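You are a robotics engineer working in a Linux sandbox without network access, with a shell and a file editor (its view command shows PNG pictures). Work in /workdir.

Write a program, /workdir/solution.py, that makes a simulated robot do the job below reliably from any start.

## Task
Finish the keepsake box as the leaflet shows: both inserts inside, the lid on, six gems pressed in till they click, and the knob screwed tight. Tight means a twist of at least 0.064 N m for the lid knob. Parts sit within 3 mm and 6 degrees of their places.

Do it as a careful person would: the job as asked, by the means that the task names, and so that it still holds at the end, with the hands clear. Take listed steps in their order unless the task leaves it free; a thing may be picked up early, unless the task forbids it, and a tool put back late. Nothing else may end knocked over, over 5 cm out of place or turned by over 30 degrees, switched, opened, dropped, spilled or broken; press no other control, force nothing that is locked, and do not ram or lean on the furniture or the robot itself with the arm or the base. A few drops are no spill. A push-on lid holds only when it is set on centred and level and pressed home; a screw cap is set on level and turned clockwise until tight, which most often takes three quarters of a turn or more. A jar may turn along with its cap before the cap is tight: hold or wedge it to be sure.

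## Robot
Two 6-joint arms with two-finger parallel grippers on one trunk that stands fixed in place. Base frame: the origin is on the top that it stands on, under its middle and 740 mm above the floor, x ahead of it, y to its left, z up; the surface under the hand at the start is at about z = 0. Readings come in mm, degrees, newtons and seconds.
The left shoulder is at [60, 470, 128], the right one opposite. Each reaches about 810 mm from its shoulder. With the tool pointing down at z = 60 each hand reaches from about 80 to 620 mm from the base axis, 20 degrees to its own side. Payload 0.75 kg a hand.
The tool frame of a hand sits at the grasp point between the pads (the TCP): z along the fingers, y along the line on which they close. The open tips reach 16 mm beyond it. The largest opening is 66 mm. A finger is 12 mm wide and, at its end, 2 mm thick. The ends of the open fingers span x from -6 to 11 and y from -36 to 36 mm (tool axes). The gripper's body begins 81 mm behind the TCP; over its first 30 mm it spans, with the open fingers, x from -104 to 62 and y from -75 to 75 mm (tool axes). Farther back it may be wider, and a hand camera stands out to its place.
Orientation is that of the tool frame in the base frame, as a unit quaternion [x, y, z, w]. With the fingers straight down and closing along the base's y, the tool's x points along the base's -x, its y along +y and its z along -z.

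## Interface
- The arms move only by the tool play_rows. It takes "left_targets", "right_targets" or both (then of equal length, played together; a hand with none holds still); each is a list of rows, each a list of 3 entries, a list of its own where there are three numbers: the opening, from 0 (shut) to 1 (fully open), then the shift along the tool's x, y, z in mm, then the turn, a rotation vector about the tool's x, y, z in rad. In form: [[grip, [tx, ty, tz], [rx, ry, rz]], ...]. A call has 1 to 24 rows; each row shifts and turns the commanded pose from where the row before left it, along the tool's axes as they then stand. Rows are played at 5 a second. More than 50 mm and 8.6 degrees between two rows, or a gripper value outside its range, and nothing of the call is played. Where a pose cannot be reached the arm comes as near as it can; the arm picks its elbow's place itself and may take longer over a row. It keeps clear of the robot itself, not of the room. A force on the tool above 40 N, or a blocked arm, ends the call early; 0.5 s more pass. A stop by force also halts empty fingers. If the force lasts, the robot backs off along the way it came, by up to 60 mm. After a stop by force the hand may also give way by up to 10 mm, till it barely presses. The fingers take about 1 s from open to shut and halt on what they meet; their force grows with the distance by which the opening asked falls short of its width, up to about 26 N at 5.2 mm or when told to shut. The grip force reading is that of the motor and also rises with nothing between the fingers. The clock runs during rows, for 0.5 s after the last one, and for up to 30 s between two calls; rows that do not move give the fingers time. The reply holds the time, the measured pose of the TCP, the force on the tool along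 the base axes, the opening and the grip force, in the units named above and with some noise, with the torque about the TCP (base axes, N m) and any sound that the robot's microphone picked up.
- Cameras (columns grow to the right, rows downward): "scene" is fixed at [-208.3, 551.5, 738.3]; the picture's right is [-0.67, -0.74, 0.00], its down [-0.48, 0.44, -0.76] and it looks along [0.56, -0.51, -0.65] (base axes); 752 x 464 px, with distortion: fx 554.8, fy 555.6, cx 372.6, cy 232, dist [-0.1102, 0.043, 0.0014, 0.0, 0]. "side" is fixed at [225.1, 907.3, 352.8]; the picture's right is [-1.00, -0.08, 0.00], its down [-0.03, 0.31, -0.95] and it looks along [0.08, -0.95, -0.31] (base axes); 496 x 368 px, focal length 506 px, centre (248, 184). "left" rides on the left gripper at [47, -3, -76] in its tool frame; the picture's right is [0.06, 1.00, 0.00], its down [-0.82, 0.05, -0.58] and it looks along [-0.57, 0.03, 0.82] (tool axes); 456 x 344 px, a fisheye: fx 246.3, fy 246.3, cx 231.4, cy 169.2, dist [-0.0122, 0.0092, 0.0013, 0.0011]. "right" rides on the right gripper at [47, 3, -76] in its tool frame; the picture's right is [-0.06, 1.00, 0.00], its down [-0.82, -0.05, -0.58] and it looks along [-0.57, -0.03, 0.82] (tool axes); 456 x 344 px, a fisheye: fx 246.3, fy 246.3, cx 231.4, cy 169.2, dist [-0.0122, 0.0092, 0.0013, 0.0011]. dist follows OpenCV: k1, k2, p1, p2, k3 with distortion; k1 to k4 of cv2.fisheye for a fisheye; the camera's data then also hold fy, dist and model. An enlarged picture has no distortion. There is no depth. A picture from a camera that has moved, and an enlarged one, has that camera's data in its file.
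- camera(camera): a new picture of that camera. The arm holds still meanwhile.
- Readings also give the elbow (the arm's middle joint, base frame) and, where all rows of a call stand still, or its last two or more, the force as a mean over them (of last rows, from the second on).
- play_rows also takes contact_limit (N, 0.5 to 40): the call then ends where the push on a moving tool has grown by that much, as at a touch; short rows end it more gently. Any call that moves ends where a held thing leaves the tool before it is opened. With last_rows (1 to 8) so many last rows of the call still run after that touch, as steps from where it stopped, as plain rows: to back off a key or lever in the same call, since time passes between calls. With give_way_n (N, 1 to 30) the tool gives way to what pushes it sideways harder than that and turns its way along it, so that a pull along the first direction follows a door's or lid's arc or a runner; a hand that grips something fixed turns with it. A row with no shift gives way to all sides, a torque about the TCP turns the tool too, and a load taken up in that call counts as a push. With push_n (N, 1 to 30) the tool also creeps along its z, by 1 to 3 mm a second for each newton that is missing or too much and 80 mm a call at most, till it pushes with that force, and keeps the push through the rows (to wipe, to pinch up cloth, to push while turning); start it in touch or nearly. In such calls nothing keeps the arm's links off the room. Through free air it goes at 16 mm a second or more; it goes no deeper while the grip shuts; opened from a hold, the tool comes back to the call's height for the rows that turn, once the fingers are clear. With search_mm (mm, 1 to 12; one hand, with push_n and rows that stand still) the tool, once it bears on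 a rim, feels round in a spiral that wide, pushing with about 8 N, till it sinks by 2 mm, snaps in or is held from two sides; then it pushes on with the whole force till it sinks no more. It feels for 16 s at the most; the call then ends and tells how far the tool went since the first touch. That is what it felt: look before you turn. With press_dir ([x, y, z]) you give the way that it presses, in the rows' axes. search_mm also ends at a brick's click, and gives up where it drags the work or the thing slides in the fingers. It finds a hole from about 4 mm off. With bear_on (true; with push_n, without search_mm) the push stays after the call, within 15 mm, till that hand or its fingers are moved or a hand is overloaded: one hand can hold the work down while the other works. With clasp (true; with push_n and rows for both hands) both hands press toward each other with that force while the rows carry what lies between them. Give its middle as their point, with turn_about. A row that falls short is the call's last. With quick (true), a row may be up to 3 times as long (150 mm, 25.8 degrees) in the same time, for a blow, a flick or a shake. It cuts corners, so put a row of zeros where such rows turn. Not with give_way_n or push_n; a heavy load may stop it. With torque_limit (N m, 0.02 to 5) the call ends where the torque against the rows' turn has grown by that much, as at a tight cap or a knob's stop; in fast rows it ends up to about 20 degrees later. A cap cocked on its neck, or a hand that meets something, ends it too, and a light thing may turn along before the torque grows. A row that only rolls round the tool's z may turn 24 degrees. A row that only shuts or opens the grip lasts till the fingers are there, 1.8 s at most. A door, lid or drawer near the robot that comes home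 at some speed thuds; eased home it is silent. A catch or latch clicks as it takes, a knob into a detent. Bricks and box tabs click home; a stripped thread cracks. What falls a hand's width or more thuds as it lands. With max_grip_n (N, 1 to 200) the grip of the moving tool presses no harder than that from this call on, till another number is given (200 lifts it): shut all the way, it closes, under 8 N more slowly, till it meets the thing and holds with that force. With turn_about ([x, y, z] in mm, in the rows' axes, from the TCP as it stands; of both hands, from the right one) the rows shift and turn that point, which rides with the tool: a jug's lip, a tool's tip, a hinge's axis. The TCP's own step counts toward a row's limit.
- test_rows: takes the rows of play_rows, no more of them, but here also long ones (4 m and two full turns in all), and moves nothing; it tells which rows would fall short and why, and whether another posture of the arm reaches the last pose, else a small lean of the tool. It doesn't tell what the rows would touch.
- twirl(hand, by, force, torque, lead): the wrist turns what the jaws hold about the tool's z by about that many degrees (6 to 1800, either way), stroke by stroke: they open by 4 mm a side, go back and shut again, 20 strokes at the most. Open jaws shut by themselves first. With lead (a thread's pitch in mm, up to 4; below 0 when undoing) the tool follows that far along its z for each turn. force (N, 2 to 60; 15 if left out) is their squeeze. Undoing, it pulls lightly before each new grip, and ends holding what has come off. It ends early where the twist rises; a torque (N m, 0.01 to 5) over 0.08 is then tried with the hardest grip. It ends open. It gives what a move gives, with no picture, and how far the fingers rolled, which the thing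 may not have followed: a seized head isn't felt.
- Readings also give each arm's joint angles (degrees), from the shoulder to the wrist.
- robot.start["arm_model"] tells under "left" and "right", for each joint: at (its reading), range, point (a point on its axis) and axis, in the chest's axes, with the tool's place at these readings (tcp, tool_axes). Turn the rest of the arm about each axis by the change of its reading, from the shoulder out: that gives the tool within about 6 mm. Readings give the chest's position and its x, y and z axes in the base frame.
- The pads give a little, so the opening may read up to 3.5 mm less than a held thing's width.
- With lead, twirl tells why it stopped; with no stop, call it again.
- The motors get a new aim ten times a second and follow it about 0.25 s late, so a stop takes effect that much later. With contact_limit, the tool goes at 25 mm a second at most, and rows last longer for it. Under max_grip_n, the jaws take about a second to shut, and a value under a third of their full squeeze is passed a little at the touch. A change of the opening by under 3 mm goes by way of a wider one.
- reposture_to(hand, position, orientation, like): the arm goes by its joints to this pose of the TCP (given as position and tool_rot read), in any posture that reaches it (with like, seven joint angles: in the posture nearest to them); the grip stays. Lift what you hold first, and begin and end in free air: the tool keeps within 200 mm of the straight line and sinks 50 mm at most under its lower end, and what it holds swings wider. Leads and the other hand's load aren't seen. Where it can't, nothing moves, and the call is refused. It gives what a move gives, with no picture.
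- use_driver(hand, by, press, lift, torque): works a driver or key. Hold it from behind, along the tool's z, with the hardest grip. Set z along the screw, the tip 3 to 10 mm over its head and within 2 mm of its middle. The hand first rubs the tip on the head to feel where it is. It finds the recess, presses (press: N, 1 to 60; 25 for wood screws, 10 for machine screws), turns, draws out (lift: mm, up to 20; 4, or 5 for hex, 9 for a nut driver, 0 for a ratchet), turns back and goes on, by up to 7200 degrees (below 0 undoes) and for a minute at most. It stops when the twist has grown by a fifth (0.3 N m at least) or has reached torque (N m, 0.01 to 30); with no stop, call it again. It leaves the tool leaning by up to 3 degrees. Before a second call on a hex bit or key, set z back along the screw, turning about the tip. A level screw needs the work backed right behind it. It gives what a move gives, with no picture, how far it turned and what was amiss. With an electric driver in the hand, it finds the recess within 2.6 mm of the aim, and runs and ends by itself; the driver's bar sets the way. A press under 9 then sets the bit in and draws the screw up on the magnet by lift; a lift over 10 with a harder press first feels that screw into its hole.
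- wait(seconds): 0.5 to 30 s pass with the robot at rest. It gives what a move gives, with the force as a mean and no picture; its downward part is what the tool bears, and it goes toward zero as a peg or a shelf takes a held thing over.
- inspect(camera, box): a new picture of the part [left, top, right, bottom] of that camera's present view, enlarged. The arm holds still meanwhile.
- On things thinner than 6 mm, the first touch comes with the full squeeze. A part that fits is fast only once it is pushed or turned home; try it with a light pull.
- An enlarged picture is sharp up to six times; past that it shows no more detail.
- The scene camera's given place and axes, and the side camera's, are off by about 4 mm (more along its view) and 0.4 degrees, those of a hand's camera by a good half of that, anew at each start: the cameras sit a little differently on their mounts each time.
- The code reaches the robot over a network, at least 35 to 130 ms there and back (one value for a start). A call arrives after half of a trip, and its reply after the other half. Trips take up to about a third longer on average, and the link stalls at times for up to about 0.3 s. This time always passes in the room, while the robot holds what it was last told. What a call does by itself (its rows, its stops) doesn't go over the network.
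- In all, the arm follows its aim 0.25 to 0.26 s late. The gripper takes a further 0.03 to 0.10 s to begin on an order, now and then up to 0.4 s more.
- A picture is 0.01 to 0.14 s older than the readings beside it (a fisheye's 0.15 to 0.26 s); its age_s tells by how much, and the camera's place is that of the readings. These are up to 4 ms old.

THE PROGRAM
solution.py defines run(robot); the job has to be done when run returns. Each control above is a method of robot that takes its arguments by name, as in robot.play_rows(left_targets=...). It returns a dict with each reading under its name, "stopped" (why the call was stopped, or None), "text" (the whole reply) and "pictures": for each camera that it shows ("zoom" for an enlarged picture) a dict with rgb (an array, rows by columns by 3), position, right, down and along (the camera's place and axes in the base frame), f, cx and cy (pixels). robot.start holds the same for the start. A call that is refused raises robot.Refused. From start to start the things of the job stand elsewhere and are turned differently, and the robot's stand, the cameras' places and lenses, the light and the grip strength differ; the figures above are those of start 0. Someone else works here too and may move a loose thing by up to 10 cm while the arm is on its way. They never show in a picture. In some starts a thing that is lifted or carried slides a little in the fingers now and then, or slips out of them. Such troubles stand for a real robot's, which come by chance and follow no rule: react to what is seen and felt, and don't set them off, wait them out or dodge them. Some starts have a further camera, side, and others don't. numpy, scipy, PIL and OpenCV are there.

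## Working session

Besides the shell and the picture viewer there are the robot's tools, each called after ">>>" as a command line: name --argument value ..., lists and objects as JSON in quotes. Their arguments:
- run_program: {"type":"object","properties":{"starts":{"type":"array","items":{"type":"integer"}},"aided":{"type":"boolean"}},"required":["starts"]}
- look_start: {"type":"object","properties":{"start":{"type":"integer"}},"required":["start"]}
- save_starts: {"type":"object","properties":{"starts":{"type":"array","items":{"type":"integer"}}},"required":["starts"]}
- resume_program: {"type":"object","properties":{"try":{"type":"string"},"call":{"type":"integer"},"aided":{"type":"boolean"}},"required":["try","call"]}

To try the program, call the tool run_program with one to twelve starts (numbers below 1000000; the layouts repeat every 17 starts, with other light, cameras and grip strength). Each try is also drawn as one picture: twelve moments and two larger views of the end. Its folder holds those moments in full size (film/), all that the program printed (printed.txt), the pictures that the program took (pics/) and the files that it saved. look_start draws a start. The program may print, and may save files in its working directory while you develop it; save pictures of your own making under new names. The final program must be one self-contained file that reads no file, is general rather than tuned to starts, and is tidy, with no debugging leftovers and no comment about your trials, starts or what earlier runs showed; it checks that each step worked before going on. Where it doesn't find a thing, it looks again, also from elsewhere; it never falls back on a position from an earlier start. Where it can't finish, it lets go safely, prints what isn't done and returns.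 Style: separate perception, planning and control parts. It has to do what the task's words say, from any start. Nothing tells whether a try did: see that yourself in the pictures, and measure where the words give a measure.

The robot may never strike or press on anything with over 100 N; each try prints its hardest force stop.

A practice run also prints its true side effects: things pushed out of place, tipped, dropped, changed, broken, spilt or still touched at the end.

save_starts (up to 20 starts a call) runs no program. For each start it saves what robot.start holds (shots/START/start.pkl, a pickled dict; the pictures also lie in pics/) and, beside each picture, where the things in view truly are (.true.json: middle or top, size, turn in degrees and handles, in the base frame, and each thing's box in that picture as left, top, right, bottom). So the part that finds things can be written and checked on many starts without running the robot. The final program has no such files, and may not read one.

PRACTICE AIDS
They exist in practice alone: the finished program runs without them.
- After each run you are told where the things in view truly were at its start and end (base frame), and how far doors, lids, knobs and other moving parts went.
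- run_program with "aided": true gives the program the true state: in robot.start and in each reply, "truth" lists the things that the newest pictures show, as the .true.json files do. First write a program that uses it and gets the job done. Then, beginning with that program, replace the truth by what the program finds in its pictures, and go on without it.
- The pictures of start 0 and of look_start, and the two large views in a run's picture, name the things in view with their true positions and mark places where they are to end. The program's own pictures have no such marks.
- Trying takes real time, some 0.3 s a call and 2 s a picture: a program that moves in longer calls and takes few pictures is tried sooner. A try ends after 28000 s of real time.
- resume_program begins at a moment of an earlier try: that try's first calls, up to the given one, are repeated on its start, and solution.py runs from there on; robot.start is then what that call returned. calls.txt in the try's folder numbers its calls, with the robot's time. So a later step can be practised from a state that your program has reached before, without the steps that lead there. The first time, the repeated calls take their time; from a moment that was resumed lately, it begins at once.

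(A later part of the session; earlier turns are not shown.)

```bash
cd /workdir && ls && wc -l src/*.py
```

```text
__pycache__
dev.py
e1.py
e2.py
e3.py
e4.py
e5.py
e6.py
e7.py
e8.py
exp_head.py
mk.sh
mkexp.sh
mkres.py
mont.py
pics
plot.py
r1.py
r2.py
r3.py
rec.py
replay.py
runs
shots
solution.py
src
src_v17
start0
t1.py
t10.py
t11.py
t12.py
t13.py
t14.py
t15.py
t16.py
t17.py
t18.py
t19.py
t2.py
t20.py
t21.py
t22.py
t23.py
t24.py
t25.py
t26.py
t27.py
t28.py
t29.py
t3.py
t30.py
t31.py
t32.py
t33.py
t34.py
t35.py
t36.py
t37.py
t38.py
t39.py
t4.py
t40.py
t41.py
t42.py
t43.py
t44.py
t45.py
t5.py
t6.py
t7.py
t8.py
t9.py
v
   67 src/a_geom.py
   91 src/b_kin.py
  229 src/d_view.py
  249 src/e_parts.py
   71 src/f_calib.py
  102 src/g_find.py
  241 src/h_scene.py
  315 src/k_plan.py
  212 src/m_arm.py
  343 src/p_job.py
 1920 total
```

```bash
cd /workdir && cat src/a_geom.py src/b_kin.py src/d_view.py src/e_parts.py
```

```text
from functools import cached_property
from itertools import islice

import cv2
import numpy as np
from scipy import ndimage
from scipy.spatial import ConvexHull
from scipy.spatial.transform import Rotation

# ======================================================================================
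# Geometry: poses are 4x4 matrices, lengths are mm, angles are degrees unless said so
# ======================================================================================

UP = np.array([0.0, 0.0, 1.0])


def pose(rotation=np.eye(3), position=(0, 0, 0)):
    matrix = np.eye(4)
    matrix[:3, :3], matrix[:3, 3] = rotation, position
    return matrix


def shift(x, y, z):
    return pose(position=(x, y, z))


def turn(axis, degrees):
    i, j = {"x": (1, 2), "y": (2, 0), "z": (0, 1)}[axis]
    c, s = np.cos(np.radians(degrees)), np.sin(np.radians(degrees))
    matrix = np.eye(4)
    matrix[i, i], matrix[i, j], matrix[j, i], matrix[j, j] = c, -s, s, c
    return matrix


def inverse(matrix):
    return pose(matrix[:3, :3].T, -matrix[:3, :3].T @ matrix[:3, 3])


def apply(matrix, points):
    return np.asarray(points, float) @ matrix[:3, :3].T + matrix[:3, 3]


def unit(vectors):
    return vectors / np.maximum(np.linalg.norm(vectors, axis=-1, keepdims=True), 1e-9)


def nudged(matrix, step):
    """The pose shifted by step[:3] and turned about its own origin by step[3:] (rad, outer axes)."""
    return pose(cv2.Rodrigues(np.array(step[3:], float))[0] @ matrix[:3, :3], matrix[:3, 3] + step[:3])


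def difference(to, start):
    """The step with which nudged() takes start to the other pose."""
    spin = Rotation.from_matrix(to[:3, :3] @ start[:3, :3].T).as_rotvec()
    return np.r_[to[:3, 3] - start[:3, 3], spin]


def yaw_of(matrix):
    return np.degrees(np.arctan2(matrix[1, 0] - matrix[0, 1], matrix[0, 0] + matrix[1, 1]))


def tilt_of(matrix):
    return np.degrees(np.arccos(np.clip(matrix[2, 2], -1, 1)))


def wrapped(degrees, period=360.0):
    return (degrees + period / 2) % period - period / 2


class Kinematics:
    """One arm: waist, shoulder, elbow, forearm roll, wrist pitch and wrist roll, and its hand camera.

    Joint angles are those that the motors read; offsets tells by how much the true ones differ.
    """

    READINGS = [0, 1, 3, 4, 5, 6]

    def __init__(self, start, side):
        model = start["arm_model"][side]
        points = np.array(model["point"]) + np.array(start["chest position"])
        mirror = -1.0 if side == "left" else 1.0
        self.signs = np.array([mirror, 1, 1, mirror, 1, mirror])
        limits = np.array(model["range"])[self.READINGS] * self.signs[:, None]
        self.low, self.high = limits.min(axis=1), limits.max(axis=1)
        self.shoulder = points[1]
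        upper, heading = points[3] - points[1], np.radians(mirror * model["at"][0])
        outward = upper[0] * np.cos(heading) + upper[1] * np.sin(heading)
        self.crook = np.degrees(np.arctan2(outward, upper[2])) - model["at"][1]
        self.upper, self.fore = np.linalg.norm(upper), np.linalg.norm(points[5] - points[3])
        self.hand = np.linalg.norm(np.array(model["tcp"]) - np.array(model["point"][5]))
        self.offsets = np.zeros(6)
        axes = [(-0.06 * mirror, 0.9982, 0), (-0.8166, -0.0492 * mirror, -0.5751), (-0.574, -0.0343 * mirror, 0.8181)]
        self.mount = pose(Rotation.from_matrix(np.transpose(axes)).as_matrix(), (47, 2.8 * mirror, -75.6))

    def from_readings(self, angles):
        return np.array(angles)[self.READINGS] * self.signs

    def frames(self, q):
        """The frames at the waist, shoulder, elbow, forearm, wrist and TCP."""
        q = q + self.offsets
        waist = shift(*self.shoulder) @ turn("z", q[0])
        shoulder = waist @ turn("y", q[1] + self.crook - 90)
        elbow = shoulder @ shift(self.upper, 0, 0) @ turn("y", q[2] - self.crook)
        forearm = elbow @ shift(self.fore, 0, 0) @ turn("x", q[3])
        wrist = forearm @ turn("y", q[4])
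        tool = wrist @ shift(self.hand, 0, 0) @ turn("y", 90) @ turn("z", q[5])
        return waist, shoulder, elbow, forearm, wrist, tool

    def tool(self, q):
        return self.frames(q)[-1]

    def jacobian(self, q, point):
        """Motion (mm, rad) of a point that rides with the tool, for one degree of each joint."""
        frames = self.frames(q)
        axes = np.array([frame[:3, k] for frame, k in zip(frames, (2, 1, 1, 0, 1, 2))])
        arms = point - np.array([frame[:3, 3] for frame in frames])
        return np.radians(np.hstack([np.cross(axes, arms), axes])).T

    def wrist(self, tool):
        """The way from the shoulder to the wrist."""
        return tool[:3, 3] - self.hand * tool[:3, 2] - self.shoulder

    def solve(self, tool, near=None):
        """Joint angles for a tool pose (elbow up), or None if it is out of reach."""
        wrist = self.wrist(tool)
        span = np.linalg.norm(wrist)
        bend = (span ** 2 - self.upper ** 2 - self.fore ** 2) / (2 * self.upper * self.fore)
        if abs(bend) >= 1:
            return None
        bend = np.arccos(bend)
        rise = np.arcsin(wrist[2] / span) + np.arctan2(self.fore * np.sin(bend), self.upper + self.fore * np.cos(bend))
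        q = np.zeros(6)
        q[:3] = np.degrees([np.arctan2(wrist[1], wrist[0]), np.pi / 2 - rise, bend]) + [0, -self.crook, self.crook]
        forearm = turn("z", q[0]) @ turn("y", q[1] + q[2] - 90)
        local = forearm[:3, :3].T @ tool[:3, :3] @ turn("y", -90)[:3, :3]
        q[3:] = np.degrees([np.arctan2(local[1, 0], -local[2, 0]), np.arccos(np.clip(local[0, 0], -1, 1)),
                            np.arctan2(local[0, 1], local[0, 2])])
        q -= self.offsets
        if near is not None:
            q[5] = near[5] + wrapped(q[5] - near[5])
        return q

    def room(self, q):
        """Degrees left to the nearest joint limit."""
        return min((q - self.low).min(), (self.high - q).min())

    def line(self, start, end, pace=30.0):
        """Joint angles from start to end along which the TCP goes straight, beginning and ending gently."""
        begin, finish = self.tool(start)[:3, 3], self.tool(end)[:3, 3]
        swing = np.abs(end - start)
        count = int(max(np.linalg.norm(finish - begin) / pace, (swing[0] + swing[3:].sum()) / 7)) + 1
        speeds = np.r_[0.3, 0.7, np.ones(count - 1), 0.7, 0.3]
        path = []
        for share in np.cumsum(speeds) / speeds.sum():
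            between = start + share * (end - start)
            q = self.solve(pose(self.tool(between)[:3, :3], begin + share * (finish - begin)), near=between)
            path.append(between if q is None else q)
        return path


# ======================================================================================
# Perception: cameras, and fitting a part's outline to the edges in pictures
# ======================================================================================

class View:
    """A picture together with its lens and the best known pose of its camera."""

    def __init__(self, picture, camera=None):
        self.rgb = picture["rgb"].astype(np.float32)
        self.size = np.array(self.rgb.shape[1::-1])
        self.camera = given_camera(picture) if camera is None else camera
        self.focal = np.array([picture["f"], picture.get("fy", picture["f"])])
        self.centre = np.array([picture["cx"], picture["cy"]]) - 0.5
        self.lens, self.dist = picture.get("model"), np.array(picture.get("dist", [0.0] * 5), float)
        self.screens = []

    @property
    def eye(self):
        return self.camera[:3, 3]

    def pixels(self, points):
        local = apply(inverse(self.camera), np.atleast_2d(points))
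        k = self.dist
        if self.lens == "fisheye":
            radius = np.maximum(np.hypot(local[:, 0], local[:, 1]), 1e-9)
            angle = np.arctan2(radius, local[:, 2])
            flat = local[:, :2] * (angle * np.polyval([k[3], k[2], k[1], k[0], 1], angle ** 2) / radius)[:, None]
        else:
            flat = local[:, :2] / np.maximum(local[:, 2:], 1e-3)
            if self.lens:
                x, y = flat.T
                r2 = np.minimum(x * x + y * y, 3.0)
                flat = flat * np.polyval([k[4], k[1], k[0], 1], r2)[:, None] + np.c_[
                    2 * k[2] * x * y + k[3] * (r2 + 2 * x * x), k[2] * (r2 + 2 * y * y) + 2 * k[3] * x * y]
        return flat * self.focal + self.centre

    def rays(self, pixels):
        flat = ((np.atleast_2d(pixels) - self.centre) / self.focal).reshape(-1, 1, 2)
        if self.lens == "fisheye":
            flat = cv2.fisheye.undistortPoints(flat, np.eye(3), self.dist[:4])
        elif self.lens:
            flat = cv2.undistortPoints(flat, np.eye(3), self.dist)
        return unit(np.c_[flat.reshape(-1, 2), np.ones(len(flat))]) @ self.camera[:3, :3].T

    def on_level(self, pixels, height):
        """Where the rays through these pixels meet a level plane."""
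        rays = self.rays(pixels)
        return self.eye + rays * ((height - self.eye[2]) / np.minimum(rays[:, 2], -1e-3))[:, None]

    def scale(self, point):
        """Pixels per mm at a point."""
        return self.focal[0] / np.linalg.norm(point - self.eye)

    def shows(self, pixels, margin=0):
        return ((pixels >= margin) & (pixels <= self.size - 1 - margin)).all(axis=-1)

    def sees(self, points, screens=()):
        """Which points lie in the picture and behind none of the screens, given as (solid, pose)."""
        seen = self.shows(self.pixels(points), 3)
        for solid, place in [*self.screens, *screens]:
            back = inverse(place)
            seen &= ~solid.crossed(apply(back, self.eye), apply(back, points), grow=0.6)
        return seen

    def colours(self, pixels):
        pixels = pixels.astype(np.float32)
        return cv2.remap(self.rgb, pixels[..., 0], pixels[..., 1], cv2.INTER_LINEAR, borderMode=cv2.BORDER_REPLICATE)


def given_camera(picture):
    axes = np.column_stack([picture["right"], picture["down"], picture["along"]])
    return pose(Rotation.from_matrix(axes).as_matrix(), picture["position"])


class Solid:
    """A convex piece of a part or of the hand."""

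    def __init__(self, vertices):
        hull = ConvexHull(vertices)
        self.vertices = np.asarray(vertices, float)[hull.vertices]
        self.planes = np.unique(hull.equations.round(5), axis=0)
        self.middle = self.vertices.mean(axis=0)

    def outline(self, eye, spacing):
        """Points on the silhouette seen from the eye, with its direction (clockwise in a picture)."""
        along = unit(self.middle - eye)
        right = unit(np.cross(along, np.eye(3)[np.argmin(np.abs(along))]))
        local = (self.vertices - eye) @ np.c_[right, np.cross(along, right), along]
        flat = local[:, :2] / np.maximum(local[:, 2:], 1.0) * np.linalg.norm(self.middle - eye)
        order = cv2.convexHull(flat.astype(np.float32), returnPoints=False).ravel()
        return along_polygon(self.vertices[order], flat[order], spacing)

    def crossed(self, eye, points, grow=0.0, beyond=False):
        """Whether the sight line to each point (or on past it) passes through this solid."""
        room = -(self.planes[:, :3] @ eye + self.planes[:, 3] - grow)
        rate = (points - eye) @ self.planes[:, :3].T
        meets = room / np.where(np.abs(rate) < 1e-9, 1e-9, rate)
        enter = np.where(rate < 0, meets, 0).max(axis=1)
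        leave = np.where(rate >= 0, meets, np.inf).min(axis=1)
        return enter < (leave if beyond else np.minimum(leave, 1.0))


def along_polygon(corners, flat, spacing):
    sides = np.roll(corners, -1, axis=0) - corners
    lengths = np.maximum(np.linalg.norm(np.roll(flat, -1, axis=0) - flat, axis=1), 1e-9)
    ends = np.cumsum(lengths)
    count = max(int(ends[-1] / spacing), 12)
    marks = (np.arange(count) + 0.5) * ends[-1] / count
    side = np.searchsorted(ends, marks)
    share = 1 - (ends[side] - marks) / lengths[side]
    return corners[side] + sides[side] * share[:, None], unit(sides[side])


def block(x, y, z):
    """A cuboid from its ranges along the three axes."""
    return Solid(np.array([(a, b, c) for a in x for b in y for c in z], float))


def tint(rgb, weights):
    """How strongly colours lean the way of the weights; it hardly changes with the light."""
    return np.log(rgb + 12.0) @ np.asarray(weights, np.float32)


class Edges:
    """The visible outline of a shape in some views, with the colours on a line across each of its points.

    slope: pixels by which each point moves outward with the pose; clarity: how clearly the shape's
    tint falls off at each offset from -reach to reach.
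    """

    def __init__(self, views, shape, place, search, screens=()):
        self.reach = int(np.clip(search * max(view.scale(place[:3, 3]) for view in views), 3, 70))
        steps = np.arange(-self.reach - 4, self.reach + 5, dtype=float)
        slopes, colours, levels = [np.zeros((0, 6))], [np.zeros((0, len(steps), 3))], [np.zeros((0, len(steps)))]
        for view in views:
            spacing = max(3.0 / view.scale(place[:3, 3]), shape.spacing)
            for points, directions, weights in shape.contours(apply(inverse(place), view.eye), spacing):
                points, directions = apply(place, points), directions @ place[:3, :3].T
                seen = view.sees(points, screens)
                if not seen.any():
                    continue
                points, pixels = points[seen], view.pixels(points[seen])
                motion = np.stack([view.pixels(points + 0.01 * axis) - pixels for axis in np.eye(3)], axis=2) / 0.01
                along = unit(np.einsum("nij,nj->ni", motion, directions[seen]))
                normals = along[:, ::-1] * [1, -1]
                slope = np.einsum("ni,nij->nj", normals, motion)
                lines = pixels[:, None] + steps[None, :, None] * normals[:, None]
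                slopes.append(np.hstack([slope, np.cross(points - place[:3, 3], slope)]))
                colours.append(sum(view.colours(lines + k * along[:, None]) for k in (-1, 0, 1)) / 3)
                levels.append(tint(colours[-1], weights))
        self.slope, self.colours = np.concatenate(slopes), np.concatenate(colours)
        level = np.concatenate(levels)
        level = (level[:, :-2] + level[:, 1:-1] + level[:, 2:]) / 3
        self.fall = level[:, 1:-5] - level[:, 5:-1]
        self.clarity = np.clip((self.fall - 0.04) / 0.10, 0, 1)

    def offsets(self):
        """For each point, the offset of the best edge near it, and that edge's clarity."""
        steps, rows = np.arange(-self.reach, self.reach + 1), np.arange(len(self.slope))
        best = np.argmax(self.fall * np.exp(-0.5 * (steps / (1.2 * self.reach)) ** 2), axis=1)
        window = self.colours[rows[:, None], best[:, None] + np.arange(1, 8)]
        contrast = window[:, :1] - window[:, -1:]
        share = ((window - window[:, -1:]) * contrast).sum(-1) / ((contrast ** 2).sum(-1) + 1.0)
        return steps[best] - 3.5 + np.clip(share, 0, 1).sum(axis=1), self.clarity[rows, best]
< truncated lines 325-330 >
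...0, 1.0)
        counts = np.minimum(2.5 * gains[:3], self.reach) // cell
        grid = np.stack(np.meshgrid(*[np.arange(-n, n + 1) * cell / (g + 1e-9) for n, g in zip(counts, gains)]), -1)
        grid = grid.reshape(-1, 3)
        steps = grid @ ways[:3] @ root.T
        strength = ndimage.maximum_filter1d(np.sqrt(np.clip(self.fall - 0.03, 0, 0.4)), 2 * int(cell / 2) + 1, axis=1)
        strength = np.pad(strength, ((0, 0), (1, 1)))
        rows = np.arange(0, len(self.slope), 1 + len(self.slope) // 400)
        places = np.clip(np.rint(self.slope[rows] @ steps.T) + self.reach + 1, 0, 2 * self.reach + 2).astype(int)
        score = strength[rows[:, None], places].mean(axis=0) * (1 - 0.015 * (grid ** 2).sum(axis=1))
        return steps[np.argmax(score)]


def edge_weights(errors, clarity, tolerance):
    """Inverse variances of edge offsets; those far beyond the tolerance count for next to nothing."""
    return clarity / (1 + (errors / tolerance) ** 2) ** 2 / (3 * tolerance ** 2)


class Fit:
    """A pose, with the share of the visible outline that lies on edges there, and how well these fix the pose.

    weakest is that share for the level direction in which it is least, so a long thing's ends count too.
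    """

    def __init__(self, place, slope=np.zeros((0, 6)), agreement=np.zeros(0), information=np.zeros((6, 6))):
        self.place, self.count, self.information = place, len(slope), information
        self.support = agreement.sum() / max(self.count, 1)
        angles = np.radians(np.arange(0, 180, 10))
        facing = (unit(slope[:, :2]) @ [np.cos(angles), np.sin(angles)]) ** 4
        self.weakest = (agreement @ facing / (facing.sum(axis=0) + 1.5)).min()


def stiffness_of(spread, axes=np.eye(3)):
    """The inverse covariance of a pose that is known to so many mm and degrees, along and about the axes."""
    both = np.kron(np.eye(2), axes[:3, :3])
    return both @ np.diag(1 / np.r_[spread[:3], np.radians(spread[3:])] ** 2) @ both.T


def fit_outline(views, shape, guess, spread, screens=(), axes=np.eye(3)):
    """Moves a shape, within about the spread of the guess, till its outline lies on the edges in the views."""
    stiffness, search = stiffness_of(spread, axes), 2.5 * max(spread[:3])
    edges = Edges(views, shape, guess, search, screens)
    if len(edges.slope) < 12:
        return Fit(guess)
    place, settled = nudged(guess, edges.best_step(stiffness)), 0
    search = min(search / 3, 2 + search / 8)
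    while settled < 3:
        edges = Edges(views, shape, place, search, screens)
        offset, clarity = edges.offsets()
        step, drift = np.zeros(6), difference(guess, place)
        for width in (0.6, 0.4, 0.3, 0.2):
            weight = edge_weights(offset - edges.slope @ step, clarity, max(width * edges.reach, 0.9))
            information = (edges.slope * weight[:, None]).T @ edges.slope
            step = np.linalg.solve(information + stiffness, edges.slope.T @ (weight * offset) + stiffness @ drift)
        place = nudged(place, step)
        settled += edges.reach <= 3
        search *= 0.65
    return Fit(place, edges.slope, clarity * np.exp(-0.5 * ((offset - edges.slope @ step) / 1.3) ** 2), information)


# ======================================================================================
# Perception: the parts. Each has its origin in the middle of its foot, x along its length
# ======================================================================================

BROWN, DARK, CREAM, MAUVE = (0.7, -0.1, -0.6), (-0.1, -0.2, -0.3), (-0.5, 0.9, 0.2), (0.0, -0.8, 0.8)
GOLD, PINK, TEAL, PURPLE = (0.4, 0.3, -0.7), (0.7, -1.0, 0.3), (-0.7, 0.4, 0.3), (0.1, -0.9, 0.7)


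class Shape:
    """A part as a union of convex solids of one colour. tops: its outlines from above with their heights, in layers."""

    def __init__(self, solids, colour, spacing=0.0):
        self.solids, self.colour, self.spacing = solids, colour, spacing
        self.vertices = np.vstack([solid.vertices for solid in solids])
        self.tops = [(solid.vertices[:, :2], solid.vertices[:, 2].max()) for solid in solids]

    def contours(self, eye, spacing):
        points, directions = [], []
        for solid in self.solids:
            rim, along = solid.outline(eye, spacing)
            free = np.ones(len(rim), bool)
            for other in self.solids:
                if other is not solid:
                    free &= ~other.crossed(eye, rim, grow=-0.05, beyond=True)
            points.append(rim[free])
            directions.append(along[free])
        return [(np.vstack(points), np.vstack(directions), self.colour)]


def flat_outline(corners, height, spacing, eye):
    """Points round a level polygon (corners anticlockwise from above), clockwise in a picture."""
    corners = np.asarray(corners, float)[::-1]
    return along_polygon(np.c_[corners, np.full(len(corners), height)], corners, spacing)


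def rectangle(x, y):
    return [(x[0], y[0]), (x[1], y[0]), (x[1], y[1]), (x[0], y[1])]


class Tray(Shape):
    """A cuboid that is open on top, where its inside looks darker than its rim."""

    def __init__(self, size, wall, colour, dividers):
        x, y = size[0] / 2, size[1] / 2
        super().__init__([block((-x, x), (-y, y), (0, size[2]))], colour, 2.0)
        self.mouth, self.height = rectangle((wall - x, x - wall), (wall - y, y - wall)), size[2]
        self.walls = [block(*ranges, (0, size[2])) for side in (-1, 1) for ranges in (
            ((side * (x - wall), side * x), (-y, y)), ((-x, x), (side * (y - wall), side * y)))]
        self.tops += [(self.mouth, wall)] + [(rectangle(span, (wall - y, y - wall)), top) for span, top in dividers]

    def contours(self, eye, spacing):
        return super().contours(eye, spacing) + [(*flat_outline(self.mouth, self.height, spacing, eye), DARK)]


def ellipse(x, y, count=32):
    angles = np.arange(count) * 2 * np.pi / count
    return np.c_[x * np.cos(angles), y * np.sin(angles)]


def octagon(half, cut):
    near = half - cut
    return np.array([(half, -near), (half, near), (near, half), (-near, half),
                     (-half, near), (-half, -near), (-near, -half), (near, -half)])


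def stack(*levels):
    """The convex solid round level outlines, each given with its height."""
    return Solid(np.vstack([np.c_[corners, np.full(len(corners), z)] for corners, z in levels]))


def inside(corners, points):
    sides = np.roll(corners, -1, axis=0) - corners
    reach = points[:, None] - corners
    return (sides[:, 0] * reach[..., 1] - sides[:, 1] * reach[..., 0] >= 0).all(axis=1)


class Bezel(Shape):
    """A gold ring on the lid with a chamfered mouth; grown(d) is its outline, d mm outside the bore."""

    def __init__(self, grown, at, foot, height, wall, chamfer):
        top = foot + height
        super().__init__([stack((grown(wall) + at, foot), (grown(wall) + at, top))], GOLD)
        self.bore = [(grown(0) + at, foot), (grown(0) + at, top - chamfer), (grown(chamfer) + at, top)]
        self.tops += [(grown(chamfer / 2) + at, foot)]

    def contours(self, eye, spacing):
        points, directions = [], []
        for corners, z in self.bore:
            rim, along = flat_outline(corners, z, spacing, eye)
            seen = np.ones(len(rim), bool)
            for other, level in self.bore:
                if level != z:
                    seen &= inside(other, (eye + (rim - eye) * (level - eye[2]) / (z - eye[2]))[:, :2])
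            points.append(rim[seen])
            directions.append(along[seen])
        return super().contours(eye, spacing) + [(np.vstack(points), np.vstack(directions), -np.array(GOLD))]


class Group:
    """Shapes that belong together; each may hide the outline of the others."""

    def __init__(self, base, fittings, spacing):
        self.base, self.fittings, self.spacing = base, fittings, spacing
        self.solids = [solid for shape in [base] + fittings for solid in shape.solids]
        self.vertices = np.vstack([solid.vertices for solid in self.solids])
        self.tops = [top for shape in [base] + fittings for top in shape.tops]

    def contours(self, eye, spacing):
        result = []
        for shape in [self.base] + self.fittings:
            for points, directions, colour in shape.contours(eye, max(spacing, shape.spacing)):
                free = np.ones(len(points), bool)
                for other in self.fittings:
                    if other is not shape:
                        free &= ~other.solids[0].crossed(eye, points, grow=0.5, beyond=True)
                result.append((points[free], directions[free], colour))
        return result


def dome(x, y):
    """A gem with an upright elliptic wall and a rounded crown."""
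    crown = [(ellipse(x * np.cos(t), y * np.cos(t)), 8.8 + 4.1 * np.sin(t)) for t in np.radians([0, 20, 40, 60, 80])]
    return stack((ellipse(x - 0.5, y - 0.5), 0), (ellipse(x, y), 0.5), *crown)


def lid_shape():
    top, foot, bevel = LID_TOP, LID_PLUG, 0.5
    full, small = rectangle((-105, 105), (-29, 29)), rectangle((bevel - 105, 105 - bevel), (bevel - 29, 29 - bevel))
    slab = Shape([stack((small, foot), (full, foot + bevel), (full, top - bevel), (small, top))], CREAM, 2.5)
    bores = {"oval": lambda d: ellipse(8.55 + d, 14.1 + d), "square": lambda d: octagon(8.37 + d, 2.35 + 0.586 * d),
             "round": lambda d: ellipse(8 + d, 8 + d)}
    return Group(slab, [Bezel(bore, np.array([end * BEZEL_AT[cut], 0]), top, BEZEL_HEIGHT, 1.8, 1.2)
                        for cut, bore in bores.items() for end in (-1, 1)], 1.0)


def ring_insert_shape():
    levels = [(0, 0, 0), (0, 0, 10), (0.85, 1, 20), (4.4, 4.4, 24)]
    return Shape([stack(*[(rectangle((x - 48, 48 - x), (y - 23, 23 - y)), z) for x, y, z in levels])], PINK, 1.5)


def knob_shape():
    def lathed(*profile):
        return stack(*[(ellipse(r, r), z) for r, z in profile])
    return Shape([lathed((7.9, 0), (6.4, 11.6)), lathed((7, 11.6), (11.8, 18), (11.8, 25), (9, 29))], GOLD)


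def finger(*levels):
    """The finger on the +y side of a shut hand, from its half widths, and y, at heights above its tip."""
    return Solid(apply(TIPS, [(x * side, y, -back) for side in (-1, 1) for x, y, back in levels]))


class Fingertips(Shape):
    """The ends of both fingers at an opening, in the tool frame."""

    def __init__(self, width):
        end = finger((5.2, 0, 0), (5.2, 1.3, 0), (15.2, 3, 30), (12.8, 11.4, 30)).vertices + [0, width / 2, 0]
        super().__init__([Solid(end * [1, side, 1]) for side in (-1, 1)], DARK)

    def contours(self, eye, spacing):
        return [(points[points[:, 2] > -5], along[points[:, 2] > -5], colour)
                for points, along, colour in super().contours(eye, spacing)]


TIPS = shift(3, 0, 16)
FINGER = finger((5.2, 0, 0), (5.2, 1.6, 0), (15.2, 1.5, 30), (13.2, 11.4, 30), (29, 4, 72), (25, 27, 72))
LID_PLUG, LID_TOP, BEZEL_HEIGHT = 6.0, 14.7, 3.75
BEZEL_AT = {"oval": 36.2, "square": 62.3, "round": 87.4}
BOARD = Shape([block((-356, 356), (-146, 146), (-0.1, 0))], MAUVE, 6.0)
BOARD_TOP, BOARD_HALF = 8.0, np.array([360.0, 150.0])
BOARD_SLAB = block((-360, 360), (-150, 150), (-BOARD_TOP, 0))
BOX = Tray((210, 58, 40), 5.0, BROWN, [((-2, 2), 30)])
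LID = lid_shape()
RING_INSERT = ring_insert_shape()
EARRING_INSERT = Tray((96, 46, 22), 2.8, TEAL, [((-17, -15), 20), ((15, 17), 20)])
OVAL = Shape([dome(13.5, 8)], PINK)
SQUARE = Shape([stack((octagon(8, 1.9), 0), (octagon(8, 1.9), 8.8), (octagon(5.1, 1.4), 13))], TEAL)
ROUND = Shape([dome(7.5, 7.5)], PURPLE)
KNOB = knob_shape()
LEAFLET = Shape([stack((rectangle((-210, 210), (0, 195)), 0), (rectangle((-210, 210), (190, 195)), 265))], CREAM)


def fingers(tool, width):
    return [(FINGER, tool @ TIPS @ turn("z", angle) @ shift(0, width / 2, 0) @ inverse(TIPS)) for angle in (0, 180)]


class Kind:
    """A sort of thing. tips: how high above its foot it is held; period: the turn that leaves it alike."""

    def __init__(self, name, shape, hue, period, tips=None):
        self.name, self.shape, self.hue, self.period, self.tips = name, shape, hue, period, tips
        underside = shape.vertices[shape.vertices[:, 2] < shape.vertices[:, 2].min() + 0.01]
        self.hull = Solid(np.vstack([shape.vertices, underside * [1, 1, 0]]))
        self.low, self.high = self.hull.vertices.min(axis=0), self.hull.vertices.max(axis=0)
        self.size, self.middle = self.high - self.low, (self.low + self.high) / 2
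        self.small = self.size[0] < 40

    def rim(self, place):
        """Points all round the thing, low down."""
        corners = np.array(rectangle((self.low[0], self.high[0]), (self.low[1], self.high[1])))
        return apply(place, along_polygon(np.c_[corners, np.full(4, 5.0)], corners, 6.0)[0])

    @cached_property
    def skin(self):
        """Points on the thing's surface, taken from its middle: of a large one, on its underside and low on its sides."""
        if self.small:
            ways = unit(np.random.default_rng(0).normal(size=(300, 3)))
            rates = np.maximum(ways @ self.hull.planes[:, :3].T, 1e-9)
            lengths = (-(self.hull.planes @ np.r_[self.middle, 1]) / rates).min(axis=1)
            return np.vstack([ways * lengths[:, None], self.hull.vertices - self.middle])
        layers = [(5.5, 0), (2.5, LID_PLUG), (0, LID_PLUG)] if self.name == "lid" else [(0, 0), (0, 7), (0, 14)]
        grids = [np.meshgrid(*[np.linspace(-half, half, int(half / 1.6)) for half in self.high[:2] - inset], z)
                 for inset, z in layers]
        return np.vstack([np.stack(grid, -1).reshape(-1, 3) for grid in grids]) - self.middle

    def turns(self):
        return [turn("z", angle) for angle in range(0, 360, self.period)]

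    def laid(self, attitude, spot):
        """The pose in this attitude with the middle over a spot, and the lowest point as high as that spot."""
        lowest = apply(attitude, self.hull.vertices)[:, 2].min()
        return shift(*(spot - np.r_[apply(attitude, self.middle)[:2], lowest])) @ attitude


class Thing:
    def __init__(self, kind, place):
        self.kind, self.shape, self.place = kind, kind.shape, place

    @property
    def points(self):
        return apply(self.place, self.kind.hull.vertices)

    @property
    def middle(self):
        return apply(self.place, self.kind.middle)

    @property
    def screen(self):
        return self.kind.hull, self.place


KINDS = {kind.name: kind for kind in [
    Kind("board", BOARD, "board", 180), Kind("leaflet", LEAFLET, "cream", 360), Kind("box", BOX, "brown", 180),
    Kind("lid", LID, "cream", 180, LID_PLUG + 3.0),
    Kind("ring insert", RING_INSERT, "pink", 180, 14.0), Kind("earring insert", EARRING_INSERT, "teal", 180, 15.0),
    Kind("oval gem", OVAL, "pink", 180, 5.0), Kind("square gem", SQUARE, "teal", 90, 5.0),
    Kind("round gem", ROUND, "purple", 15, 5.0), Kind("knob", KNOB, "gold", 15, 15.0),
    Kind("spare yellow gem", OVAL, "yellow", 180), Kind("spare red gem", SQUARE, "red", 90)]}
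```

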